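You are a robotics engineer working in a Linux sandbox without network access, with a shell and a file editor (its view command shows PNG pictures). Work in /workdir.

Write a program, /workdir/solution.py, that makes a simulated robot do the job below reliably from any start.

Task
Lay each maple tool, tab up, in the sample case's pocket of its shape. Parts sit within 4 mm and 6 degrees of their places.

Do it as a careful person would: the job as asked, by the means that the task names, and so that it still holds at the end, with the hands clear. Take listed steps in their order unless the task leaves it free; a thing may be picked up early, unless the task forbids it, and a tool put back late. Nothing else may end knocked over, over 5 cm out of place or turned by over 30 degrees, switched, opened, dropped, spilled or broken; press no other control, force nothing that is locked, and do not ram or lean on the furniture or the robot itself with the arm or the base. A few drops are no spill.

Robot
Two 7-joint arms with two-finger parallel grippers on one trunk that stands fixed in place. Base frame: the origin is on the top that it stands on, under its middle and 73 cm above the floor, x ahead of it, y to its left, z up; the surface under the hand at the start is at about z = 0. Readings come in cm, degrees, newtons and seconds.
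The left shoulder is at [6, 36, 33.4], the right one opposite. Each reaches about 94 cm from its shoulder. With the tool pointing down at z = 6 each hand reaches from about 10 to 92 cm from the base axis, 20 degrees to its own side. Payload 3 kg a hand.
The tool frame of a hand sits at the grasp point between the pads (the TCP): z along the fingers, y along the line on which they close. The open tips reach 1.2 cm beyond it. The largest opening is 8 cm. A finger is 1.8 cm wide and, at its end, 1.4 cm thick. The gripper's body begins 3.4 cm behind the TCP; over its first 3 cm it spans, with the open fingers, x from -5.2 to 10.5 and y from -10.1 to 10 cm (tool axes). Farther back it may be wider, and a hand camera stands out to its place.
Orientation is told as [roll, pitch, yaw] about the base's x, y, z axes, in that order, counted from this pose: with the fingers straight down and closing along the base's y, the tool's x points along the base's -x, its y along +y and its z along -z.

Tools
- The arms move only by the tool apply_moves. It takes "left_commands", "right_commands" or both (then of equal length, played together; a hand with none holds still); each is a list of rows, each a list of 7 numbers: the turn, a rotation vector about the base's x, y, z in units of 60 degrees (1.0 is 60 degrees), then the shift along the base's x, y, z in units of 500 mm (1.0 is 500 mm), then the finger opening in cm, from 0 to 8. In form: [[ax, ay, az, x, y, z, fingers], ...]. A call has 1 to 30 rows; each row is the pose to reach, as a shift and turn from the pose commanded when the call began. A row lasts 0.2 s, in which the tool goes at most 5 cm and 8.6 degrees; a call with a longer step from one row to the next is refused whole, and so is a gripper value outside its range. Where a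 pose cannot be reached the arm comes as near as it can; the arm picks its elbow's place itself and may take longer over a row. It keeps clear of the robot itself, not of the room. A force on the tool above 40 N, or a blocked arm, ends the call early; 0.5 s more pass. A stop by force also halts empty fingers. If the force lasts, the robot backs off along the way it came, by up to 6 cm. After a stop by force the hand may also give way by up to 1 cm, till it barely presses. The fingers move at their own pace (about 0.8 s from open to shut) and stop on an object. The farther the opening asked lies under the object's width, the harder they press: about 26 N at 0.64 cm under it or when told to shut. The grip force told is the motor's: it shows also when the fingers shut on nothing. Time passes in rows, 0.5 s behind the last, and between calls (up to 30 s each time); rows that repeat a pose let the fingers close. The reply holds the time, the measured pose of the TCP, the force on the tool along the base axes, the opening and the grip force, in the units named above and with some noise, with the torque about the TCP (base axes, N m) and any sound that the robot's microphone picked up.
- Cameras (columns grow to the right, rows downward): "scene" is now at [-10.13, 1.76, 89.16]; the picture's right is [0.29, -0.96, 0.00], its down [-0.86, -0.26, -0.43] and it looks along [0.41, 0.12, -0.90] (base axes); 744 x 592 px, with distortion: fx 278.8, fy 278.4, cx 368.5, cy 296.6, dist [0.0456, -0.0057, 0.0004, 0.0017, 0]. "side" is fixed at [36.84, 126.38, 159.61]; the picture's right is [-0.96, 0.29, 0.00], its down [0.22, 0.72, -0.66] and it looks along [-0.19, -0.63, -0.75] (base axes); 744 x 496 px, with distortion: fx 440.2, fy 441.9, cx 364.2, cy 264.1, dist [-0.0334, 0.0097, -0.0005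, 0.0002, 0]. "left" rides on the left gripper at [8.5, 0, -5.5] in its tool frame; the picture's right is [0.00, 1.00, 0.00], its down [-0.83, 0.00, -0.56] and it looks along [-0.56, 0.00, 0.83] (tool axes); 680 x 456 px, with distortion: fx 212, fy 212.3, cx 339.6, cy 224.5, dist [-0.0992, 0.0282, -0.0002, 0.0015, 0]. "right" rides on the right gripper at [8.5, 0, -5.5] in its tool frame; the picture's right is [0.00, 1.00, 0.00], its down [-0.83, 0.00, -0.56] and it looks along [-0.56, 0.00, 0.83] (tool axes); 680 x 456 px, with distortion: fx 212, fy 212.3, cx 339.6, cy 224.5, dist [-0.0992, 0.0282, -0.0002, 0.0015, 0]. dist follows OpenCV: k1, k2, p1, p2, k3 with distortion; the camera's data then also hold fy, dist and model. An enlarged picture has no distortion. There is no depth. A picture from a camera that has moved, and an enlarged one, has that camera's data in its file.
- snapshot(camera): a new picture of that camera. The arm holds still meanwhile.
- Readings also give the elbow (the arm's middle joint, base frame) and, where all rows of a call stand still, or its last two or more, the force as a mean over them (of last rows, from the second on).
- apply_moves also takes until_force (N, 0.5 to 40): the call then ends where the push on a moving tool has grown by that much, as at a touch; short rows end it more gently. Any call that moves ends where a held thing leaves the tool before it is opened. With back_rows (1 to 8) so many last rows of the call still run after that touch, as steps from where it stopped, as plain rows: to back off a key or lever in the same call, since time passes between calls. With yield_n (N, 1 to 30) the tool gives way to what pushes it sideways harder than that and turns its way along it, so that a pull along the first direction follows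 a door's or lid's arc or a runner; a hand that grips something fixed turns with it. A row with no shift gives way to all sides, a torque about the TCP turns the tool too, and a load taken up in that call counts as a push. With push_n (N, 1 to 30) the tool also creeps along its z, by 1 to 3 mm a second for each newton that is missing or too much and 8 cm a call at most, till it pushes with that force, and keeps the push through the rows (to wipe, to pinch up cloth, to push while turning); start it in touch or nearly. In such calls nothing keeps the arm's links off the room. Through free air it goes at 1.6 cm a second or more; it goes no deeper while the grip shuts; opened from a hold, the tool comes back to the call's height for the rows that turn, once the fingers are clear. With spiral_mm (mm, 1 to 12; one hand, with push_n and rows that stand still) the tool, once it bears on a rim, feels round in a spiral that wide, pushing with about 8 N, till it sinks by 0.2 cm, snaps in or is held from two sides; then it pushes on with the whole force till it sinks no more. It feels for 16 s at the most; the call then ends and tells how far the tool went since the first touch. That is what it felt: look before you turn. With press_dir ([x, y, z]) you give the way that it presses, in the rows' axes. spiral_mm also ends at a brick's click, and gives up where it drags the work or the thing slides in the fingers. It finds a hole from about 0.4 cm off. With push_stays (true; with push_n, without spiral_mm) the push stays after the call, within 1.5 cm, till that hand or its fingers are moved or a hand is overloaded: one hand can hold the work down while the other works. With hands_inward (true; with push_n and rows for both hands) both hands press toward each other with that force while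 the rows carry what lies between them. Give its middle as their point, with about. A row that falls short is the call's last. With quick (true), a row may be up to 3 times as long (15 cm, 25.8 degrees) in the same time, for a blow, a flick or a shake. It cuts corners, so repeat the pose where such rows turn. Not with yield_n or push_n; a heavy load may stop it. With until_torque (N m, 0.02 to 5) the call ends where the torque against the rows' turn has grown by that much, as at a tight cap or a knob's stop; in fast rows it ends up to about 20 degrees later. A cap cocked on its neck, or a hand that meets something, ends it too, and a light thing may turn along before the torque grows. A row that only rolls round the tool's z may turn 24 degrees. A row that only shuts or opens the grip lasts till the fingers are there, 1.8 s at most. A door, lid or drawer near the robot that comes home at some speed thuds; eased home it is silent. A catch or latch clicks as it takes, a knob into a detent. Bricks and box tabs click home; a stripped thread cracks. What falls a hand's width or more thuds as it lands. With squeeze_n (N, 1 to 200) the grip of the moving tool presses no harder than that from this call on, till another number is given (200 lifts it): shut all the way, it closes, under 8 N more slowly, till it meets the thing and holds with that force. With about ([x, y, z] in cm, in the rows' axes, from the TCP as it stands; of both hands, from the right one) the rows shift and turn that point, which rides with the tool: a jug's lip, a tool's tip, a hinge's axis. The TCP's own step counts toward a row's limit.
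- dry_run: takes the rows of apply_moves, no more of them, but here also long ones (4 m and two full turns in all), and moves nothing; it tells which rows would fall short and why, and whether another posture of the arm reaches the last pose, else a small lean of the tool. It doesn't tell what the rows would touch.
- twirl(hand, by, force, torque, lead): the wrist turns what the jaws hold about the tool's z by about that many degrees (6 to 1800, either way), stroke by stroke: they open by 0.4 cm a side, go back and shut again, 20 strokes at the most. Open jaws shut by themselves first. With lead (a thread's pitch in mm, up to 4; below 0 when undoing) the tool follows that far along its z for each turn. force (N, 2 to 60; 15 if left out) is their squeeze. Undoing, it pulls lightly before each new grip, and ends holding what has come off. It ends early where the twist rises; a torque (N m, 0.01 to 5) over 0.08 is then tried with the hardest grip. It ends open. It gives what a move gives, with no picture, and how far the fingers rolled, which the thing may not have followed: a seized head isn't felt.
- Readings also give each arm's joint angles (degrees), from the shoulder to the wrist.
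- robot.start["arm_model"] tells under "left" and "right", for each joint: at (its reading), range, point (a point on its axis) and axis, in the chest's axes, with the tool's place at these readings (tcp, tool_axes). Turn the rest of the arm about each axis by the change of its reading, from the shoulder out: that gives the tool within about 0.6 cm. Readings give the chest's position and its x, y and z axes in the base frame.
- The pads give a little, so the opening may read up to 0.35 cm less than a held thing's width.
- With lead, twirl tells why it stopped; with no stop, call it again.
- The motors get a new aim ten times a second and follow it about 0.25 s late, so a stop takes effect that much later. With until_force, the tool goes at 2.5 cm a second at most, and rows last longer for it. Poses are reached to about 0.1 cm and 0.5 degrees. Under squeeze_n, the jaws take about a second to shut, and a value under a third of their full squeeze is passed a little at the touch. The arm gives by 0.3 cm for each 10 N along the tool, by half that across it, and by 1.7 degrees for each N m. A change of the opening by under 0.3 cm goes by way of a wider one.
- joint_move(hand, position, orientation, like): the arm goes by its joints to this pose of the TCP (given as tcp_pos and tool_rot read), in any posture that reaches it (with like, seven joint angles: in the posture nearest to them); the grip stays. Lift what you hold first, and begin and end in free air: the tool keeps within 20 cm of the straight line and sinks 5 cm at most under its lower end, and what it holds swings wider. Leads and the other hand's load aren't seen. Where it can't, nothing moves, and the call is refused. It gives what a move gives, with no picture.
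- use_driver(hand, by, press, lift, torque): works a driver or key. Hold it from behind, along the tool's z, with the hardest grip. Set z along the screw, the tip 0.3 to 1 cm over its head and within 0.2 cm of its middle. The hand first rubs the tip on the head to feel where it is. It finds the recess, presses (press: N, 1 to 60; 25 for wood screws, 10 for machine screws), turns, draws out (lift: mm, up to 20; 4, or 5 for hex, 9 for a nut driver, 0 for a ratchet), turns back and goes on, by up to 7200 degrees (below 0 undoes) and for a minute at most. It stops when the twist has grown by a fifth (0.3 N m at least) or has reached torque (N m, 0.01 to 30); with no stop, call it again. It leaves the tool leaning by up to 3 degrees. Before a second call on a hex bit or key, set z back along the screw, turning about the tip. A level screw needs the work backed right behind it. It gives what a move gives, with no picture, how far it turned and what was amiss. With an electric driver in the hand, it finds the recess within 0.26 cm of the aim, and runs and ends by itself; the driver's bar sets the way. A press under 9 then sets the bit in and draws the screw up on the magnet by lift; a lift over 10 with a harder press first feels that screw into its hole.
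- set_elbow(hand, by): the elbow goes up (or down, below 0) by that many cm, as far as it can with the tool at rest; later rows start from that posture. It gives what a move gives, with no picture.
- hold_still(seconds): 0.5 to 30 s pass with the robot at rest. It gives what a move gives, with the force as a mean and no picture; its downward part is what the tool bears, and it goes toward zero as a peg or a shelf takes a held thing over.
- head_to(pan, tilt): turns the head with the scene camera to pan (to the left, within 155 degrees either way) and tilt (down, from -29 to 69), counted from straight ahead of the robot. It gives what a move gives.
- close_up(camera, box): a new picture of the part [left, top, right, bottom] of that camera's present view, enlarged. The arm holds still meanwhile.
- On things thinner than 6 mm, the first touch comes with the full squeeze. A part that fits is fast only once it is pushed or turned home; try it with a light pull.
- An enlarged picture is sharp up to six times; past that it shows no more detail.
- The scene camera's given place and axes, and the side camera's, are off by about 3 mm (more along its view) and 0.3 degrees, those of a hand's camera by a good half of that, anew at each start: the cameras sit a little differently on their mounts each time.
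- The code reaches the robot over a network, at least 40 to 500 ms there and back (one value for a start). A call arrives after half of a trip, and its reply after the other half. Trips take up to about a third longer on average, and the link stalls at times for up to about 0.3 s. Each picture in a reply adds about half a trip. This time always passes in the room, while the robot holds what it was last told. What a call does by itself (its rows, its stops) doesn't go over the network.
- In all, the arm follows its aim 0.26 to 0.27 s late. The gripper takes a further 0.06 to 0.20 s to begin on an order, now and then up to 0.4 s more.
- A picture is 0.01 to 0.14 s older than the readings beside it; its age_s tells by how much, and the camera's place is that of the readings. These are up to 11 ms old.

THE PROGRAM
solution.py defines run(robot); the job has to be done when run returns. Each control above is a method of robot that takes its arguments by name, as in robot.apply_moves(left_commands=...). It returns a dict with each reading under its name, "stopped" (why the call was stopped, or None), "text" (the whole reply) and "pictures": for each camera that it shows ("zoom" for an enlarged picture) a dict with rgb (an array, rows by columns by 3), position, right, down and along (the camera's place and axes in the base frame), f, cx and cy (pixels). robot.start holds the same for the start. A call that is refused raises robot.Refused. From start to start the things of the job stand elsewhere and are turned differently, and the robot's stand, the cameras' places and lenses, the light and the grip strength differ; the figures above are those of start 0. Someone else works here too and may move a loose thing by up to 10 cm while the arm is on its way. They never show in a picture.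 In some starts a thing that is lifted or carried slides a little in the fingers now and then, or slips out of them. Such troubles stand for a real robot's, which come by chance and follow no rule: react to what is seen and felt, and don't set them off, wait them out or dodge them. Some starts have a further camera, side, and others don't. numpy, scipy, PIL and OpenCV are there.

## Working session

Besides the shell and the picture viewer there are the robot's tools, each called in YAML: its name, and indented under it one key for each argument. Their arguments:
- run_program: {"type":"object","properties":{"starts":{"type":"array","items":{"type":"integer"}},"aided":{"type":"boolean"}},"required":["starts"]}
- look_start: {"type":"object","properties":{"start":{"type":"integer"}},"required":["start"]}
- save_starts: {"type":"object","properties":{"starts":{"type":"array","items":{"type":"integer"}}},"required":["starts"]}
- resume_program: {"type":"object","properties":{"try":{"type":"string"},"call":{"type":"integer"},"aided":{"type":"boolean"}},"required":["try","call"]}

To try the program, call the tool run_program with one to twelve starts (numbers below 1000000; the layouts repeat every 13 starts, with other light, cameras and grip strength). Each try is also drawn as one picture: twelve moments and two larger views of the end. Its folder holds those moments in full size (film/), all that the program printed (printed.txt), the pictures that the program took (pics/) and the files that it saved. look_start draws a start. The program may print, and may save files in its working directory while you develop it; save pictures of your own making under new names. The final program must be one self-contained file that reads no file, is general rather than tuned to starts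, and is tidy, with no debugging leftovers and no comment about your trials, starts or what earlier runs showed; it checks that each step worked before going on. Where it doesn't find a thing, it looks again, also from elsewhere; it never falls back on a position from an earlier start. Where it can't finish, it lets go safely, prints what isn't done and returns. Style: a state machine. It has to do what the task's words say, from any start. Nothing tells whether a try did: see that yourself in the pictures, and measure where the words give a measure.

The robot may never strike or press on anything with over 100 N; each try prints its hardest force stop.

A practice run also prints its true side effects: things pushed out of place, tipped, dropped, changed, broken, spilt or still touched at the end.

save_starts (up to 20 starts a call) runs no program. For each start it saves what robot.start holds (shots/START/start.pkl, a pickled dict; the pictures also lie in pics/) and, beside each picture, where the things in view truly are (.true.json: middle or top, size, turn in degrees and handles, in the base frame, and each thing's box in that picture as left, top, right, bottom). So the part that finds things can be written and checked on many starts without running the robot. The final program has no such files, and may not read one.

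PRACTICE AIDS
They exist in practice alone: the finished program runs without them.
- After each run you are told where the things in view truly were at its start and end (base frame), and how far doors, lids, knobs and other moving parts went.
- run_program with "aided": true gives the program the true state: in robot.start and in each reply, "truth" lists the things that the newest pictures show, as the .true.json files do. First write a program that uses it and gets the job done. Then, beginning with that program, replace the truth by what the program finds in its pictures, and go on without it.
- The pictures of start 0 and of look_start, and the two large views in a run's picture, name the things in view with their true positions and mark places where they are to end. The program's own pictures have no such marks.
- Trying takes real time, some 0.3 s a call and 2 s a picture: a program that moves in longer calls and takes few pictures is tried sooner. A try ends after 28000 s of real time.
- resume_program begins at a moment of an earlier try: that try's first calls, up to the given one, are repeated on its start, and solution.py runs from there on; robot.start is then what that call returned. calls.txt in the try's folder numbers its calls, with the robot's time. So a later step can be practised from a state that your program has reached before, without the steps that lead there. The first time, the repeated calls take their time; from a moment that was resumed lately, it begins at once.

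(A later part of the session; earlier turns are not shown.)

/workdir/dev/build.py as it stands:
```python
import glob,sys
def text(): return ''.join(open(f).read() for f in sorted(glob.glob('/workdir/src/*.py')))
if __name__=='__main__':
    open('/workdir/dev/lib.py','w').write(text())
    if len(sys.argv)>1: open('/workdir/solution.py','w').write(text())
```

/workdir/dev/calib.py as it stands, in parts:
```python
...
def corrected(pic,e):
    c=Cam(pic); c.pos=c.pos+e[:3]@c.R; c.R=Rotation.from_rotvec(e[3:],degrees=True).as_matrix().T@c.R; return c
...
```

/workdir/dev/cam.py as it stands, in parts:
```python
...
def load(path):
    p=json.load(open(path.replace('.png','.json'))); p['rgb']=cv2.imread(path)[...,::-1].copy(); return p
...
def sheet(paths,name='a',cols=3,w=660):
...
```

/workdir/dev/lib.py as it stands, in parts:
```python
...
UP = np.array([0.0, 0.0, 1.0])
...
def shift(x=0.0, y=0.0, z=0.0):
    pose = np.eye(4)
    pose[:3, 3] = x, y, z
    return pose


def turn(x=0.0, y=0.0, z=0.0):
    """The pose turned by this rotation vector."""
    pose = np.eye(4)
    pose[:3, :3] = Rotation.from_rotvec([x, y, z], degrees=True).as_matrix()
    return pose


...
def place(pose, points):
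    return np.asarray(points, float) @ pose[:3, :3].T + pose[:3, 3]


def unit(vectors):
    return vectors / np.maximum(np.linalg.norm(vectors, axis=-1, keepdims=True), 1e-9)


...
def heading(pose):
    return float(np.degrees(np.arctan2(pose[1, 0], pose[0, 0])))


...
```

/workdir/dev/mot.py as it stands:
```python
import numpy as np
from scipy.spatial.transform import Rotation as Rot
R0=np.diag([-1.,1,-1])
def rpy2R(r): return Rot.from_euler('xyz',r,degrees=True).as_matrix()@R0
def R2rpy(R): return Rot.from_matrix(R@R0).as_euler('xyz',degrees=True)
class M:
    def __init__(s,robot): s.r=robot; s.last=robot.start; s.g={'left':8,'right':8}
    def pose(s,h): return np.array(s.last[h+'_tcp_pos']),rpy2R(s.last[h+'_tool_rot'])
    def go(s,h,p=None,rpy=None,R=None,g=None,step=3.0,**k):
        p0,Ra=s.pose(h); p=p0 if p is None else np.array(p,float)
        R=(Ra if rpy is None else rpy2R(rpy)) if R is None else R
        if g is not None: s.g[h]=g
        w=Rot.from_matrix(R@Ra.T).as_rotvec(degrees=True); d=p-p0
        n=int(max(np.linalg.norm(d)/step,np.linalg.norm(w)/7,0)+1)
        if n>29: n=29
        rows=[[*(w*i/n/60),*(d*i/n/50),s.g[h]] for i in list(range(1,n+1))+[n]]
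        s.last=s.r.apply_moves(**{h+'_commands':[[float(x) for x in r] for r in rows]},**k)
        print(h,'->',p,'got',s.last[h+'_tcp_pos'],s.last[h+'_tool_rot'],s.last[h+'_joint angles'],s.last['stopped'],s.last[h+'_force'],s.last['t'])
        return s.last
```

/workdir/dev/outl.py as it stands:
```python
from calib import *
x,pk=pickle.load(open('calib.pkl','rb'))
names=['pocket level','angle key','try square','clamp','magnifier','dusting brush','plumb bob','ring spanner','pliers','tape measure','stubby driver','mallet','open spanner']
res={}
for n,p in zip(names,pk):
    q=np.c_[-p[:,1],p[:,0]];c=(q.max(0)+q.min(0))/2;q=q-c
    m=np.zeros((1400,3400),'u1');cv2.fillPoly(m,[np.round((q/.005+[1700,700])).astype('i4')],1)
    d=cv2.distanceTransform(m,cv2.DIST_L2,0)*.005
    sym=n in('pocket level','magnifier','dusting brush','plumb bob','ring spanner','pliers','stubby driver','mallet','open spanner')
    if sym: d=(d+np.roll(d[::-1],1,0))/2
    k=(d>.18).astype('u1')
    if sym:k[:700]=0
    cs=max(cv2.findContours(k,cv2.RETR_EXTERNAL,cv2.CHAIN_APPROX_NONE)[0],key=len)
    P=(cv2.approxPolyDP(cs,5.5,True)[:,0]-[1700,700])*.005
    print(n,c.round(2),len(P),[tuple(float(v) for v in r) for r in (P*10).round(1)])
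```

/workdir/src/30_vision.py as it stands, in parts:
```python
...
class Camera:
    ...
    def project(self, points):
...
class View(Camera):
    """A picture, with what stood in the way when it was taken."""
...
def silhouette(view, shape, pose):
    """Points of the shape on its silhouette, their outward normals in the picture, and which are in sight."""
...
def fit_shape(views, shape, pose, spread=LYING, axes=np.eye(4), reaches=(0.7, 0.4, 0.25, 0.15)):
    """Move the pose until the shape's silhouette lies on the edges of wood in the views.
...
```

```bash
cd /workdir/dev; python3 outl.py; cat ../solution.py; python3 -c "
import pickle
T,out=pickle.load(open('../runs/007_start4/out.pkl','rb'))
for t in T.values() if isinstance(T,dict) else T: print(t)
for i,o in enumerate(out): print(i,o['tag'],o['hand'],o['el'],o['az'],o['pic']['f'])
"
```

```text
pocket level [ 8.99 -8.88] 8 [(-38.0, 0.0), (-37.8, 8.0), (-36.9, 9.4), (-35.2, 10.0), (35.1, 10.0), (37.1, 9.2), (37.9, 7.2), (37.8, 0.0)]
angle key [-10.45  -9.06] 23 [(41.3, -7.2), (40.0, -9.6), (37.9, -10.9), (35.9, -11.1), (33.1, -10.2), (31.4, -6.2), (30.8, 4.8), (29.8, 6.8), (27.4, 8.3), (24.8, 8.6), (-36.3, 8.8), (-39.0, 9.5), (-40.6, 10.7), (-41.3, 12.3), (-41.4, 14.8), (-39.4, 18.0), (-38.1, 18.8), (-36.0, 19.2), (30.0, 19.2), (32.1, 18.8), (35.0, 17.0), (38.4, 13.6), (41.2, 9.8)]
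try square [10.9  -6.98] 20 [(49.6, -26.4), (47.9, -27.2), (32.4, -26.9), (31.3, -26.2), (30.9, -23.9), (30.6, 2.5), (30.0, 4.4), (28.7, 5.7), (26.2, 6.5), (-49.1, 7.2), (-49.6, 7.8), (-50.0, 9.4), (-49.6, 26.3), (-48.5, 26.9), (14.0, 27.2), (45.4, 26.9), (49.4, 26.4), (50.0, 24.8), (50.0, 15.8), (50.0, -24.1)]
clamp [ 0.59 -6.06] 56 [(34.2, -24.3), (32.8, -25.0), (29.8, -24.4), (28.4, -19.7), (27.2, -18.4), (25.6, -17.8), (22.0, -18.0), (16.6, -22.2), (11.4, -23.1), (10.2, -22.2), (9.2, -19.3), (7.4, -17.9), (-3.8, -17.0), (-4.6, -16.6), (-5.0, -14.2), (-4.2, -11.7), (-2.7, -11.2), (6.3, -10.9), (8.2, -10.0), (9.2, -8.4), (9.6, -6.1), (9.5, 8.4), (7.8, 10.6), (5.0, 11.4), (-19.4, 11.2), (-22.1, 10.2), (-23.3, 8.6), (-23.7, 6.7), (-24.2, -22.2), (-25.0, -23.0), (-26.4, -23.0), (-31.5, -21.6), (-32.8, -20.6), (-34.1, -18.6), (-35.0, -14.6), (-35.0, 16.4), (-34.4, 19.5), (-33.1, 21.8), (-30.5, 23.9), (-25.5, 25.0), (11.5, 25.0), (15.6, 24.4), (17.3, 23.6), (20.2, 20.1), (21.0, 17.6), (21.5, -6.4), (22.2, -8.9), (23.8, -10.4), (25.9, -10.5), (27.4, -9.8), (28.2, -8.8), (29.4, -4.8), (30.2, -3.8), (33.4, -3.5), (34.8, -4.7), (35.0, -22.0)]
magnifier [-10.89  -3.88] 19 [(-51.0, 0.0), (-50.6, 4.8), (-49.2, 9.1), (-47.6, 12.2), (-44.6, 16.0), (-37.1, 21.0), (-32.4, 22.5), (-28.0, 23.0), (-20.2, 21.7), (-15.0, 19.2), (-11.2, 15.8), (-6.8, 9.5), (-5.4, 8.1), (-4.0, 7.4), (46.5, 7.0), (48.4, 6.6), (50.0, 5.4), (50.7, 4.1), (50.9, 0.0)]
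dusting brush [10.61 -2.21] 12 [(-55.0, 0.1), (-54.8, 3.1), (-53.5, 4.2), (-31.4, 6.0), (6.6, 4.4), (9.4, 5.0), (18.4, 8.2), (33.5, 8.2), (52.4, 10.0), (54.2, 9.8), (54.9, 7.5), (55.0, 0.0)]
plumb bob [-0.25 -1.48] 11 [(-36.3, 2.3), (-35.6, 4.6), (-27.5, 5.6), (-26.0, 6.5), (-23.4, 9.0), (-22.2, 9.6), (10.4, 9.6), (34.6, 2.0), (36.0, 1.0), (36.4, 0.0), (-36.2, 0.0)]
ring spanner [-9.79  1.11] 20 [(-62.4, 0.0), (-61.1, 5.8), (-57.9, 10.7), (-53.2, 14.0), (-47.2, 15.3), (-44.0, 15.0), (-40.7, 14.1), (-36.1, 11.0), (-32.2, 7.2), (-30.9, 6.6), (-28.0, 6.1), (38.2, 6.1), (41.5, 7.2), (47.1, 10.8), (49.5, 11.4), (52.2, 11.4), (55.8, 10.4), (59.0, 8.1), (61.3, 4.8), (62.4, 0.0)]
pliers [10.1  2. ] 18 [(-62.7, 19.6), (-62.2, 20.6), (-61.0, 21.0), (-39.3, 21.3), (-1.0, 10.7), (1.4, 10.8), (15.8, 14.0), (31.6, 12.2), (61.3, 3.5), (62.6, 2.2), (63.0, 0.0), (-21.2, 0.0), (-21.8, 2.0), (-23.2, 3.4), (-41.1, 10.8), (-44.7, 11.4), (-62.1, 12.2), (-63.0, 13.6)]
tape measure [0.15 3.  ] 29 [(25.0, -20.2), (24.0, -20.8), (-8.4, -20.5), (-12.0, -19.5), (-16.8, -17.0), (-20.0, -14.1), (-22.5, -10.8), (-24.2, -7.6), (-25.2, -3.6), (-25.4, 0.9), (-24.8, 5.6), (-23.7, 8.8), (-21.8, 12.0), (-19.2, 15.0), (-16.0, 17.7), (-11.5, 20.0), (-8.8, 20.8), (-1.0, 20.8), (3.0, 19.7), (7.2, 17.7), (10.8, 14.6), (12.4, 12.7), (15.9, 5.0), (16.8, -10.4), (17.3, -13.2), (18.6, -14.8), (19.8, -15.6), (25.1, -16.6), (25.4, -18.1)]
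stubby driver [-9.7   5.12] 18 [(-65.0, 4.6), (-64.3, 7.5), (-63.0, 9.5), (-60.6, 11.2), (-57.9, 12.0), (-5.9, 12.0), (-3.2, 11.7), (-0.8, 10.6), (0.6, 9.2), (2.7, 5.6), (4.0, 4.4), (5.7, 3.7), (43.7, 3.6), (56.5, 5.4), (64.2, 3.8), (65.0, 2.7), (65.1, 0.0), (-65.0, 0.0)]
mallet [9.1  8.39] 16 [(-67.0, 0.0), (-66.9, 2.9), (-65.8, 5.4), (-64.4, 6.4), (-62.2, 6.9), (31.0, 7.3), (33.1, 8.2), (34.6, 10.4), (35.2, 23.4), (35.8, 25.0), (37.2, 26.4), (39.7, 27.0), (62.8, 26.8), (65.4, 25.7), (66.9, 23.0), (66.8, 0.0)]
open spanner [-8.18  9.3 ] 34 [(-75.8, 10.3), (-73.0, 13.4), (-67.6, 17.0), (-63.4, 18.4), (-59.6, 18.7), (-55.0, 18.2), (-50.7, 16.4), (-46.7, 13.5), (-42.2, 8.4), (-39.2, 7.2), (48.4, 7.2), (51.4, 8.0), (54.7, 11.1), (58.2, 13.2), (63.9, 14.4), (67.5, 14.0), (70.7, 12.6), (74.7, 9.5), (75.8, 7.3), (75.5, 6.8), (73.8, 6.3), (65.2, 6.0), (63.0, 5.6), (61.6, 4.8), (60.1, 2.9), (59.2, 0.0), (-52.8, 0.0), (-53.2, 2.0), (-54.0, 3.6), (-56.1, 6.2), (-58.2, 7.8), (-60.6, 8.3), (-73.1, 8.6), (-75.0, 9.2)]
import sys,pickle,time; sys.path.insert(0,'/workdir/dev')
from lib import *
from cam import Cam
from mot import rpy2R,R2rpy
np.set_printoptions(precision=1,suppress=True,linewidth=150)
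def run(robot):
    rng=np.random.default_rng(0)
    st={'r':robot.start}; arms={h:Arm(h) for h in HANDS}
    T={t['name']:t for t in robot.start['truth']}
    C=shift(*T['sample case']['centre'][:2]); L=C@shift(13.5,0,6.5)@turn(y=12)
    boxes=[Box(C,[-16,-18,0],[13.1,18,6.4]),Box(L,[0,-18,0],[4.4,18,27]),Box(C,[45,-300,0],[60,300,200]),Box(C,[17,-70,0],[45,-12,27])]
    HS=hand_spheres(8)
    def q(h): return np.array(st['r'][h+'_joint angles'])
    def space(h):
        o=HANDS[1-HANDS.index(h)];c,r=arms[o].spheres(q(o),HS)
        return Space(arms[h],boxes,np.vstack([np.c_[c[0],r],MAST_SPHERES,np.c_[place(arms[h].base,np.array(LINK_SPHERES[0])[:,:3]),np.array(LINK_SPHERES[0])[:,3]]]))
    def go(h,g):
        path=space(h).route(q(h),g,HS,rng)
        for a,b in zip(path,path[1:]):
            n=int(np.abs((b-a)*ROUTE_WEIGHTS).max()/60)+1
            for x in np.linspace(a,b,n+1)[1:]:
                P=arms[h].tcp(x)
                st['r']=robot.joint_move(hand=h,position=P[:3,3].tolist(),orientation=R2rpy(P[:3,:3]).tolist(),like=x.tolist())
                e=q(h)-x
                if np.abs(e).max()>3 or st['r']['stopped']: print('JM',x,e,st['r']['stopped'])
    out=[]
    def view(h,P,dist,el,az,rad,tag,rolls=range(0,360,30),pitch=20):
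        eye=P+dist*np.array([np.cos(np.radians(el))*np.cos(np.radians(az)),np.cos(np.radians(el))*np.sin(np.radians(az)),np.sin(np.radians(el))])
        sp=space(h);best=None
        for roll in rolls:
            cam=shift(*eye)@turn(z=az)@turn(y=-el-90)@turn(z=roll)@turn(x=-pitch)
            tcp=cam@inverse(CAMERA_MOUNT);Q=arms[h].postures(tcp)
            if len(Q)==0: continue
            cl=sp.clearance(Q,HS)
            for x,c in zip(Q,cl):
                cost=np.linalg.norm((x-q(h))*ROUTE_WEIGHTS)+abs(x[2])*.5+abs(x[4])*.3
                if c>2.5 and(best is None or cost<best[0]): best=(cost,x)
        if best is None: print('no view',tag,el,az);return
        try: go(h,best[1])
        except robot.Refused as e: print('REF',e,best[1]);return
        st['r']=r=robot.hold_still(seconds=0.5)
        tcp=shift(*r[h+'_tcp_pos']);tcp[:3,:3]=rpy2R(r[h+'_tool_rot']);K=tcp@CAMERA_MOUNT
        c=Cam(dict(robot.start['pictures'][h],position=K[:3,3],right=K[:3,0],down=K[:3,1],along=K[:3,2]))
        uv=c.project(P);w=rad*212/dist*1.15
        z=robot.close_up(camera=h,box=[max(0,int(uv[0]-w)),max(0,int(uv[1]-w)),min(680,int(uv[0]+w)),min(456,int(uv[1]+w))])
        out.append(dict(tag=tag,hand=h,pic=z['pictures']['zoom'],tcp=tcp,q=q(h),el=el,az=az))
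    PARK=np.array([-80,-15,0,125,0,70,0.])
    for h in HANDS: go(h,PARK)
    robot.snapshot(camera='scene')
    for h in HANDS:
        P=place(C,[0,0,5.5])
        for el,az,rolls in((90,0,[90]),(90,0,[0]),(90,0,[180]),(90,0,[270]),(55,180,range(0,360,30)),(55,90,range(0,360,30)),(55,-90,range(0,360,30))):
            view(h,P+[-3,0,0],27,el,az,18,'case',rolls)
        for d in ((6,9),(6,-9),(-6,9),(-6,-9)):
            view(h,P+[*d,0],20,90,0,9,'caseq')
        for n,t in T.items():
            if n.startswith('maple') and (t['centre'][1]>0)==(h=='left'):
                P=np.array(t['centre'])
                view(h,P,26,90,0,t['size'][0]/2+.5,n)
                for az in (45,135,225,315): view(h,P,24,58,t['yaw']+az,t['size'][0]/2+.5,n)
        go(h,PARK)
    pickle.dump((T,out),open('out.pkl','wb'))
    for pan in (-100,100):
        robot.head_to(pan=pan,tilt=45);robot.snapshot(camera='scene')
{'name': 'maple open spanner', 'centre': [22.8, -35.2, 1.8], 'size': [15.2, 3.8, 3.5], 'yaw': -91.0, 'tilt': 0, 'foot_top_z': [0.0, 3.5]}
{'name': 'maple mallet', 'centre': [12.2, 5.9, 1.8], 'size': [13.4, 5.4, 3.5], 'yaw': 81.0, 'tilt': 0, 'foot_top_z': [0.0, 3.5]}
{'name': 'maple stubby driver', 'centre': [11.8, -21.8, 1.8], 'size': [13.0, 2.4, 3.5], 'yaw': 123.0, 'tilt': 0, 'foot_top_z': [0.0, 3.5]}
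{'name': 'maple tape measure', 'centre': [20.9, 27.6, 1.8], 'size': [5.1, 4.2, 3.5], 'yaw': 15.0, 'tilt': 0, 'foot_top_z': [0.0, 3.5]}
{'name': 'maple pliers', 'centre': [30.0, -29.2, 1.8], 'size': [12.6, 4.3, 3.5], 'yaw': -95.0, 'tilt': 0, 'foot_top_z': [0.0, 3.5]}
{'name': 'maple ring spanner', 'centre': [49.2, 31.6, 1.8], 'size': [12.5, 3.1, 3.5], 'yaw': -59.0, 'tilt': 0, 'foot_top_z': [0.0, 3.5]}
{'name': 'maple plumb bob', 'centre': [30.4, 39.2, 1.8], 'size': [7.3, 1.9, 3.5], 'yaw': 46.0, 'tilt': 0, 'foot_top_z': [0.0, 3.5]}
{'name': 'maple dusting brush', 'centre': [44.3, -31.9, 1.8], 'size': [11.0, 2.1, 3.5], 'yaw': -9.0, 'tilt': 0, 'foot_top_z': [0.0, 3.5]}
{'name': 'maple magnifier', 'centre': [47.3, -42.1, 1.8], 'size': [10.1, 4.6, 3.5], 'yaw': 33.0, 'tilt': 0, 'foot_top_z': [0.0, 3.5]}
{'name': 'maple clamp', 'centre': [26.2, 49.3, 1.8], 'size': [7.0, 5.0, 3.5], 'yaw': -84.0, 'tilt': 0, 'foot_top_z': [0.0, 3.5]}
{'name': 'maple try square', 'centre': [39.9, 31.0, 1.8], 'size': [10.0, 5.4, 3.5], 'yaw': -84.0, 'tilt': 0, 'foot_top_z': [0.0, 3.5]}
{'name': 'maple angle key', 'centre': [33.6, -50.9, 1.8], 'size': [8.3, 3.0, 3.5], 'yaw': 121.0, 'tilt': 0, 'foot_top_z': [0.0, 3.5]}
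{'name': 'maple pocket level', 'centre': [54.0, 46.3, 1.8], 'size': [7.6, 2.0, 3.5], 'yaw': -119.0, 'tilt': 0, 'foot_top_z': [0.0, 3.5]}
{'name': 'sample case lid', 'centre': [51.9, 0.0, 18.5], 'handles': [[55.7, 0.0, 17.6]], 'moves': 'turns', 'axis': [0.0, 1.0, 0.0], 'pivot': [46.0, 0.0, 6.5], 'now': 102.0, 'shut_open': [0.0, 102.0]}
{'name': 'sample case', 'centre': [32.5, 0.0, 3.2], 'size': [36.0, 26.2, 6.4], 'yaw': -90.0, 'tilt': 0, 'foot_top_z': [0.0, 6.4]}
{'name': 'sample case latch', 'centre': [17.9, 0.0, 3.7], 'handles': [[17.0, 0.0, 2.3]], 'moves': 'turns', 'axis': [0.0, -1.0, 0.0], 'pivot': [19.8, 0.0, 5.2], 'now': 125.0, 'shut_open': [0.0, 125.0]}
0 case left 90 0 286.6
1 case left 90 0 286.4
2 case left 90 0 286.4
3 case left 90 0 285.7
4 case left 55 180 286.4
5 case left 55 90 286.6
6 case left 55 -90 285.6
7 caseq left 90 0 407.4
8 caseq left 90 0 407.7
9 caseq left 90 0 409.2
10 caseq left 90 0 409.2
11 maple mallet left 90 0 676.3
12 maple mallet left 58 306.0 619.5
13 maple mallet left 58 396.0 620.1
14 maple tape measure left 90 0 1623.7
15 maple tape measure left 58 60.0 1491.8
16 maple tape measure left 58 240.0 1491.8
17 maple tape measure left 58 330.0 1491.8
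18 maple ring spanner left 90 0 720.3
19 maple ring spanner left 58 -14.0 666.7
20 maple ring spanner left 58 76.0 666.1
21 maple ring spanner left 58 166.0 666.7
22 maple plumb bob left 90 0 1184.5
23 maple plumb bob left 58 91.0 1098.3
24 maple plumb bob left 58 271.0 1084.0
25 maple plumb bob left 58 361.0 1084.0
26 maple clamp left 90 0 1233.1
27 maple clamp left 58 -39.0 1124.5
28 maple clamp left 58 51.0 1124.5
29 maple clamp left 58 141.0 1138.0
30 maple try square left 90 0 893.7
31 maple try square left 58 51.0 827.0
32 maple try square left 58 141.0 827.0
33 maple try square left 58 231.0 819.8
34 maple pocket level left 90 0 1153.8
35 maple pocket level left 58 -74.0 1061.1
36 maple pocket level left 58 16.0 1059.6
37 maple pocket level left 58 106.0 1059.6
38 maple pocket level left 58 196.0 1059.6
39 case right 90 0 287.5
40 case right 90 0 285.6
41 case right 90 0 286.4
42 case right 90 0 285.6
43 case right 55 180 285.6
44 case right 55 90 286.4
45 case right 55 -90 286.4
46 caseq right 90 0 409.2
47 caseq right 90 0 409.2
48 caseq right 90 0 409.2
49 caseq right 90 0 407.4
50 maple open spanner right 90 0 598.8
51 maple open spanner right 58 -46.0 549.9
52 maple open spanner right 58 44.0 549.9
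53 maple stubby driver right 58 348.0 638.5
54 maple stubby driver right 58 438.0 642.8
55 maple pliers right 90 0 714.8
56 maple pliers right 58 -50.0 660.8
57 maple pliers right 58 40.0 662.6
58 maple pliers right 58 130.0 661.5
59 maple dusting brush right 90 0 811.8
60 maple dusting brush right 58 126.0 751.1
61 maple dusting brush right 58 216.0 751.1
62 maple magnifier right 58 168.0 812.7
63 maple angle key right 90 0 1047.8
64 maple angle key right 58 256.0 968.4
65 maple angle key right 58 436.0 979.7
```

View /workdir/start0/pics/000_scene.png

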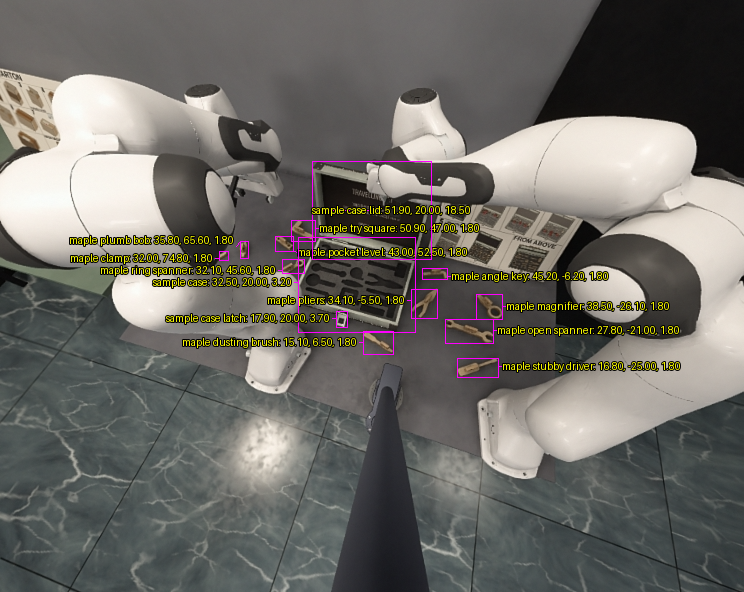

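View /workdir/v/pockets.png

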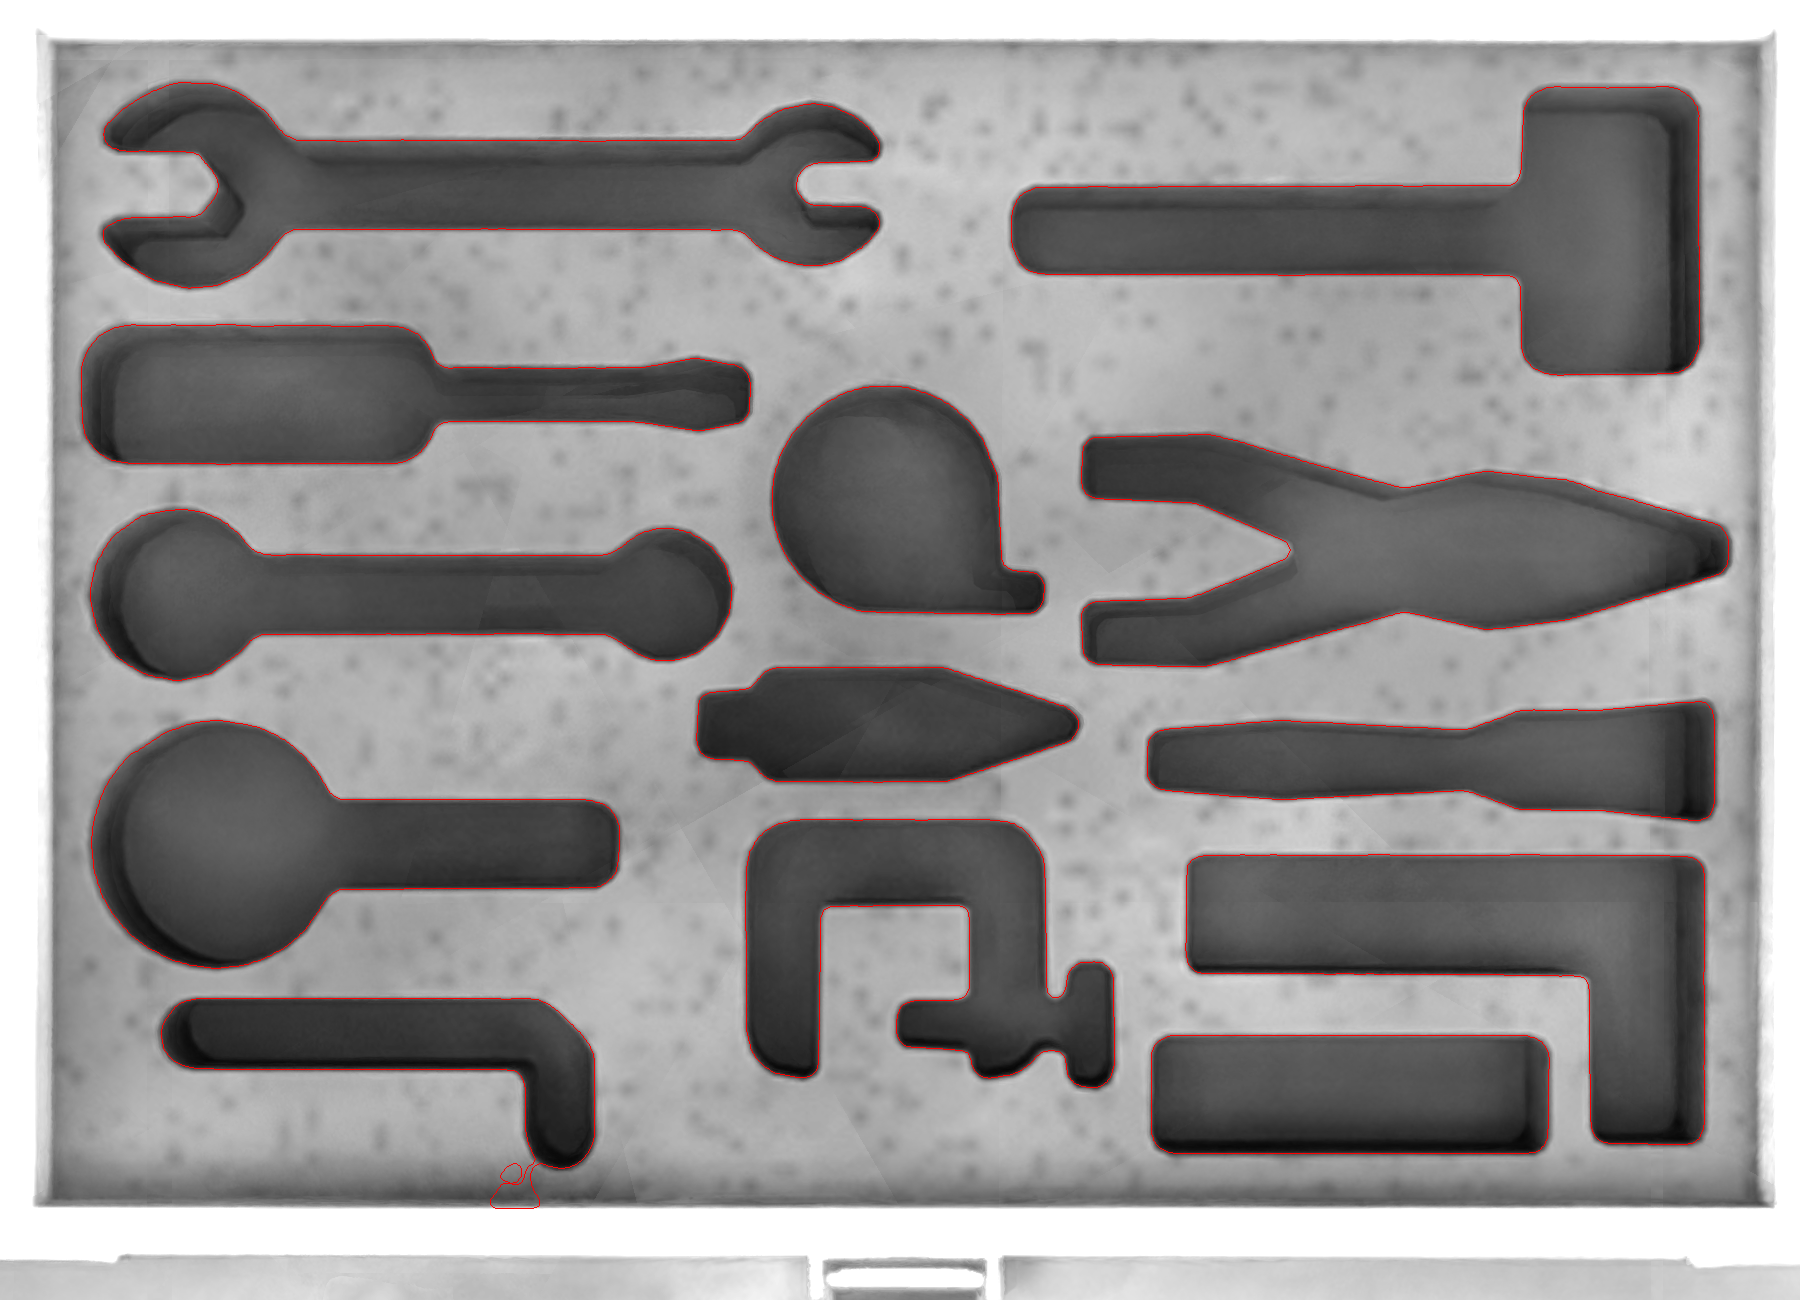

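```bash
cd /workdir/dev; python3 -c "
from calib import *
idx=[11,12,14,15,18,19,22,23,26,27,30,31,34,35,50,51,53,54,55,56,59,60,62,63]
sheet([out[i]['pic']['rgb'] for i in idx],'a',4,480)
"
```

```text
(no output)
```

View /workdir/v/a.png

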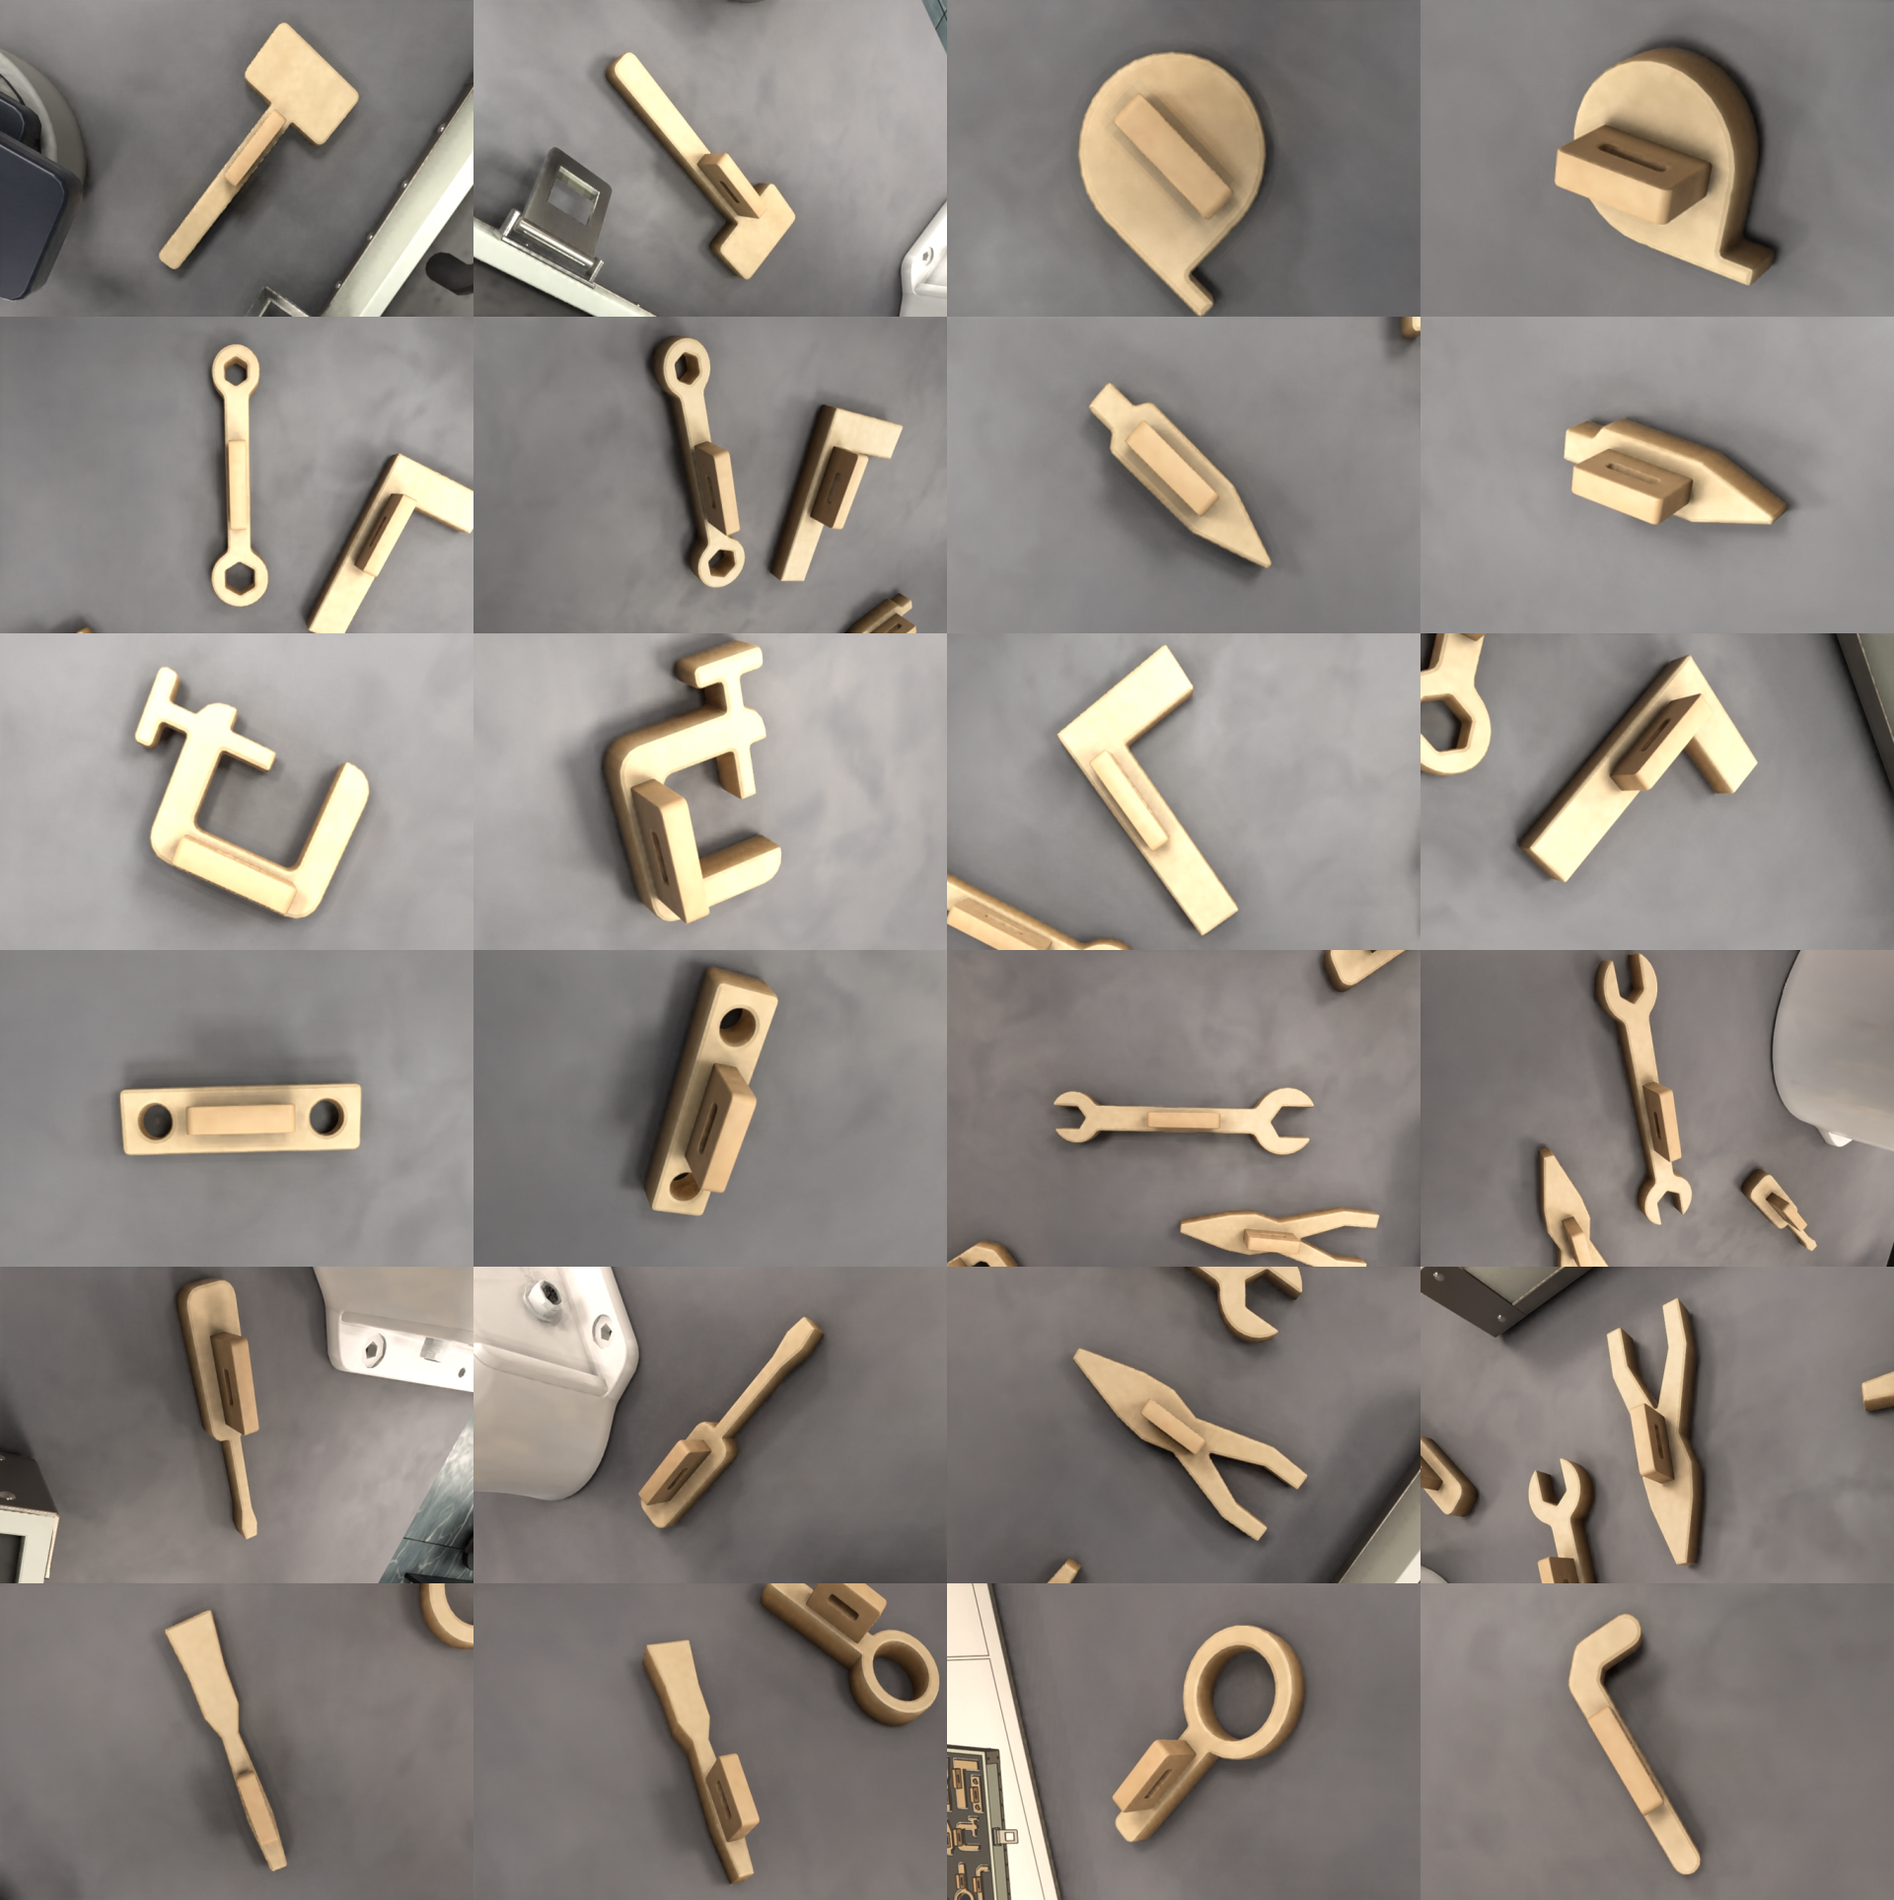

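```bash
cd /workdir; cat > src/10_shapes.py <<'EOF'


# ---------------------------------------------------------------- the tools and the case

BODY_HEIGHT, TAB_TOP, TAB_THICKNESS = 1.5, 3.5, 0.8
FOAM_TOP, POCKET_FLOOR, POCKET_PLAY = 5.82, 4.3, 0.18
EDGE_SPACING = 0.2


def arc(x, y, radius, first, last, pieces=None):
    pieces = pieces or int(abs(last - first) / 25) + 1
    angles = np.radians(np.linspace(first, last, pieces + 1))
    return list(zip(x + radius * np.cos(angles), y + radius * np.sin(angles)))


def ring(x, radius, pieces=16):
    return arc(x, 0, radius, 0, 360, pieces)[:-1]


def mirrored(half):
    """The whole outline for the half on the positive side of the x axis."""
    return half + [(x, -y) for x, y in half[::-1] if abs(y) > 1e-6]


def along_outline(loop, spacing):
    """Evenly spaced points on a closed outline, and its direction at each."""
    points, directions = [], []
    for a, b in zip(loop, np.roll(loop, -1, 0)):
        count = max(round(np.linalg.norm(b - a) / spacing), 1)
        points += [a + (b - a) * (k + 0.5) / count for k in range(count)]
        directions += [unit(b - a)] * count
    return np.array(points), np.array(directions)


class Shape:
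    """A tool: a flat body with an upright tab along its x axis. Its frame is under the middle of the body.

    Given in mm: its pocket's place in the case, its tab's middle and length, its outline (anticlockwise), its holes."""

    def __init__(self, name, pocket, tab, outline, holes=(), reversible=False):
        self.name = name
        self.seats = [shift(*np.divide(pocket, 10), POCKET_FLOOR) @ turn(z=spin) for spin in (0, 180)[:1 + reversible]]
        self.outline = np.array(outline) / 10
        self.tab = np.array([tab[0] / 10, tab[1] / 10, (BODY_HEIGHT + TAB_TOP) / 2])
        self.tab_size = np.array([tab[2] / 10, TAB_THICKNESS, TAB_TOP - BODY_HEIGHT])
        self.radius = float(np.linalg.norm(self.outline, axis=1).max())
        self.corners, self.faces, self.walls = np.zeros((0, 3)), [], np.zeros((0, 4), int)
        self.edge_points, self.edge_directions = np.zeros((0, 3)), np.zeros((0, 3))
        self.add_prism([self.outline] + [np.array(hole) / 10 for hole in holes], (0.03, BODY_HEIGHT - 0.03))
        tab_outline = self.tab[:2] + np.array([(1, 1), (-1, 1), (-1, -1), (1, -1)]) * (self.tab_size[:2] / 2 - 0.03)
        self.add_prism([tab_outline], (BODY_HEIGHT, TAB_TOP - 0.03))

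    def add_prism(self, loops, heights):
        faces = [[], []]
        for loop in loops:
            points, directions = along_outline(loop, EDGE_SPACING)
            for face, height in zip(faces, heights):
                face.append(len(self.corners) + np.arange(len(loop)))
                self.corners = np.vstack([self.corners, np.insert(loop, 2, height, 1)])
                self.add_edges(np.insert(points, 2, height, 1), np.insert(directions, 2, 0, 1))
            low, high = faces[0][-1], faces[1][-1]
            self.walls = np.vstack([self.walls, np.c_[low, np.roll(low, 1), np.roll(high, 1), high]])
            sides = unit(np.roll(loop, -1, 0) - loop)
            sharp = loop[(sides * np.roll(sides, 1, 0)).sum(1) < 0.75]
            uprights = np.array([(*corner, z) for corner in sharp for z in np.arange(heights[0] + 0.2, heights[1], 0.3)])
            self.add_edges(uprights.reshape(-1, 3), np.tile(UP, (len(uprights), 1)))
        self.faces += faces

    def add_edges(self, points, directions):
        self.edge_points = np.vstack([self.edge_points, points])
        self.edge_directions = np.vstack([self.edge_directions, directions])


SHAPES = [
    Shape("stubby driver", (-97, 51.2), (-31, 0, 39), mirrored(
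        [(65, 3.7), (56.5, 5.5), (44, 3.6), (2.5, 3.6)] + arc(-4.5, 5.5, 6.5, 10, 90) + arc(-57.5, 4.5, 7.5, 90, 180))),
    Shape("mallet", (91, 83.9), (12, 0, 39), mirrored(
        arc(63, 23, 4, 0, 90, 2) + arc(39, 23, 4, 90, 180, 2) + [(35, 7)] + arc(-63, 3, 4, 90, 180, 2))),
    Shape("open spanner", (-81.8, 93), (0, 0, 39), mirrored(
        [(58.5, 0), (62, 6), (76, 6.2)] + arc(63.3, 0, 14.3, 40, 150) + arc(-59.7, 0, 18.7, 22.5, 140)
        + [(-76, 8.8), (-57.5, 8.5), (-52.3, 0)])),
    Shape("ring spanner", (-97.9, 11.1), (0, 0, 39), mirrored(
        arc(51, 0, 11.5, 0, 148) + arc(-47, 0, 15.4, 23, 180)), [ring(-47, 9, 6), ring(51, 6.5, 6)]),
    Shape("pliers", (101, 20), (6, 0, 31), mirrored(
        [(63, 2.8), (31.5, 12.3), (15.8, 14.1), (0, 10.4), (-39.5, 21.4), (-63, 21), (-63, 12.2), (-42, 11.3),
         (-17, 0)])),
    Shape("tape measure", (1.5, 30), (-4, 0, 27),
          arc(-4.5, 0, 21, 10, 265) + [(25.4, -21), (25.4, -16), (16.8, -15.5)]),
    Shape("magnifier", (-108.9, -38.8), (18, 0, 34), mirrored(
        arc(47, 3, 4, 0, 90, 2) + arc(-28, 0, 23, 18, 180)), [ring(-28, 16.5)]),
    Shape("plumb bob", (-2.5, -14.8), (-6, 0, 29), mirrored(
        [(36.4, 1.2), (10.4, 9.6), (-23, 9.6), (-26.5, 5.5), (-36.3, 4.7)])),
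    Shape("clamp", (5.9, -60.6), (-7, 18.5, 35),
          arc(12.5, 16.5, 8.5, 0, 90) + arc(-26.5, 16.5, 8.5, 90, 180) + arc(-27, -15, 8, 180, 270)
          + [(-24, -23), (-24, 11.5), (9.5, 11.5), (9.5, -11), (-5, -11), (-5, -17), (9.5, -17), (10, -23),
             (16.5, -22.2), (20.5, -17), (29, -17), (29, -25), (35, -25), (35, -3.5), (29, -3.5), (29, -11),
             (21.3, -11)]),
    Shape("dusting brush", (106.1, -22.1), (-24, 0, 30), mirrored(
        [(55, 10.3), (33.5, 8.2), (18.4, 8.2), (8, 4.3), (-31.4, 6), (-55, 4.1)])),
    Shape("pocket level", (89.9, -88.8), (0, 0, 30), mirrored([(38, 10), (-38, 10)]),
          [ring(-27.5, 5.5, 12), ring(27.5, 5.5, 12)], reversible=True),
    Shape("angle key", (-104.5, -86.5), (2, 10, 33),
          [(41.4, 5), (31.5, 15.1)] + arc(-36.2, 9.9, 5.2, 90, 270, 6) + [(27.5, 4.7), (31, 1)]
          + arc(36.2, -9.9, 5.2, 180, 360, 6)),
    Shape("try square", (109, -69.8), (13, 17, 39), [(50, 27), (-50, 27), (-50, 7), (31, 7), (31, -27), (50, -27)]),
]
EOF
cd dev; python3 build.py; cat > tfit.py <<'EOF'
from calib import *
import lib,time
x,pk=pickle.load(open('calib.pkl','rb'))
def mkview(o):
    c=corrected(o['pic'],x[:6] if o['hand']=='left' else x[6:12])
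    return View(dict(o['pic'],position=c.pos,right=c.R[0],down=c.R[1],along=c.R[2]))
S={s.name:s for s in SHAPES}
def tpose(t): return shift(*t['centre'][:2])@turn(z=t['yaw'])
def overlay(v,sh,pose,k=1,all=False):
    im=cv2.resize(v.rgb.astype('u1'),None,fx=k,fy=k,interpolation=cv2.INTER_CUBIC)
    pts,n,seen=silhouette(v,sh,pose)
    if all:
        for p in v.project(place(pose,sh.edge_points)): cv2.circle(im,tuple((((p+.5)*k-.5)*16).astype(int)),12,(0,0,255),-1,cv2.LINE_AA,4)
    for p,s in zip(v.project(place(pose,pts)),seen): cv2.circle(im,tuple((((p+.5)*k-.5)*16).astype(int)),20,(255,0,0) if s else (0,255,0),-1,cv2.LINE_AA,4)
    return im
if __name__=='__main__':
    ims=[]
    for n,sh in S.items():
        vs=[mkview(o) for o in out if o['tag']=='maple '+n];t=T['maple '+n]
        t0=time.time();m=fit_shape(vs,sh,tpose(t));dt=time.time()-t0
        print(n,m.pose[:2,3]-t['centre'][:2],round(heading(m.pose)-t['yaw'],1),round(m.agreement,2),round(m.seen,2),round(dt,2))
        for v in vs:
            m1=fit_shape([v],sh,tpose(t));print('    ',m1.pose[:2,3]-m.pose[:2,3],round(heading(m1.pose)-heading(m.pose),1),round(m1.agreement,2))
        ims+=[overlay(v,sh,m.pose,all=True) for v in vs[:2]]
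    sheet(ims[:12],'a',3,660);sheet(ims[12:],'b',3,660)
EOF
python3 tfit.py
```

```text
stubby driver [-0.054 -0.108] -0.9 0.93 1.0 0.01
     [-0.064  0.019] 0.2 0.94
     [ 0.039 -0.004] 0.1 0.93
mallet [ 0.017 -0.08 ] -0.5 0.91 1.0 0.02
     [ 0.01  -0.037] -0.1 0.87
     [-0.014  0.043] -0.0 0.99
     [0.003 0.015] 0.1 1.0
open spanner [ 0.006 -0.147] 0.1 0.83 1.0 0.02
     [0.049 0.012] -0.1 0.94
     [-0.02   0.005] 0.1 0.94
     [-0.045 -0.022] -0.2 0.96
ring spanner [ 0.059 -0.09 ] 0.0 0.84 1.0 0.03
     [-0.046 -0.004] -0.1 0.78
     [-0.049 -0.019] 0.2 0.91
     [-0.002  0.016] 0.2 0.81
     [ 0.049 -0.012] 0.2 0.93
pliers [-0.02  -0.051] -0.3 0.85 1.0 0.03
     [0.016 0.027] 0.0 0.93
     [ 0.004 -0.042] -0.0 0.97
     [-0.089 -0.007] -0.1 0.98
     [ 0.033 -0.018] -0.1 0.98
tape measure [ 0.02 -0.1 ] 0.1 0.86 1.0 0.02
     [0.043 0.   ] -0.2 1.0
     [-0.009 -0.043] 1.1 0.95
     [0.003 0.031] -0.2 0.93
     [-0.109  0.051] 0.1 1.0
magnifier [ 0.024 -0.14 ] -0.3 0.93 1.0 0.01
     [0. 0.] 0.0 0.93
plumb bob [ 0.019 -0.059] 0.4 0.79 1.0 0.02
     [0.024 0.001] -0.1 0.95
     [ 0.011 -0.092] 0.3 0.94
     [-0.007  0.051] -0.3 0.89
     [-0.154 -0.001] -0.4 0.93
clamp [ 0.04 -0.12] 0.2 0.79 1.0 0.03
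     [0.019 0.   ] 0.1 0.94
     [-0.097  0.044] -0.2 0.77
     [-0.135 -0.076] 0.3 0.9
     [0.027 0.032] -0.2 0.97
dusting brush [-0.012 -0.086] 0.4 0.83 1.0 0.02
     [-0.015 -0.018] -0.1 0.99
     [ 0.034 -0.078] 0.2 0.95
     [0.066 0.1  ] -0.3 0.99
pocket level [-0.004 -0.082] 0.3 0.81 1.0 0.03
     [-0.022 -0.029] -0.1 0.89
     [-0.022  0.067] 0.3 0.89
     [-0.084  0.03 ] -0.4 0.83
     [0.052 0.006] 0.2 0.9
     [ 0.093 -0.005] -0.2 0.94
angle key [-0.014 -0.112] 0.3 0.87 1.0 0.02
     [0.018 0.007] 0.0 0.96
     [-0.001  0.045] -0.0 0.99
     [-0.051 -0.074] 0.2 0.89
try square [ 0.071 -0.122] -0.2 0.89 1.0 0.02
     [-0.024 -0.007] -0.0 0.99
     [-0.049 -0.005] -0.5 0.92
     [0.032 0.051] 0.0 0.96
     [ 0.049 -0.006] -0.1 0.97
```

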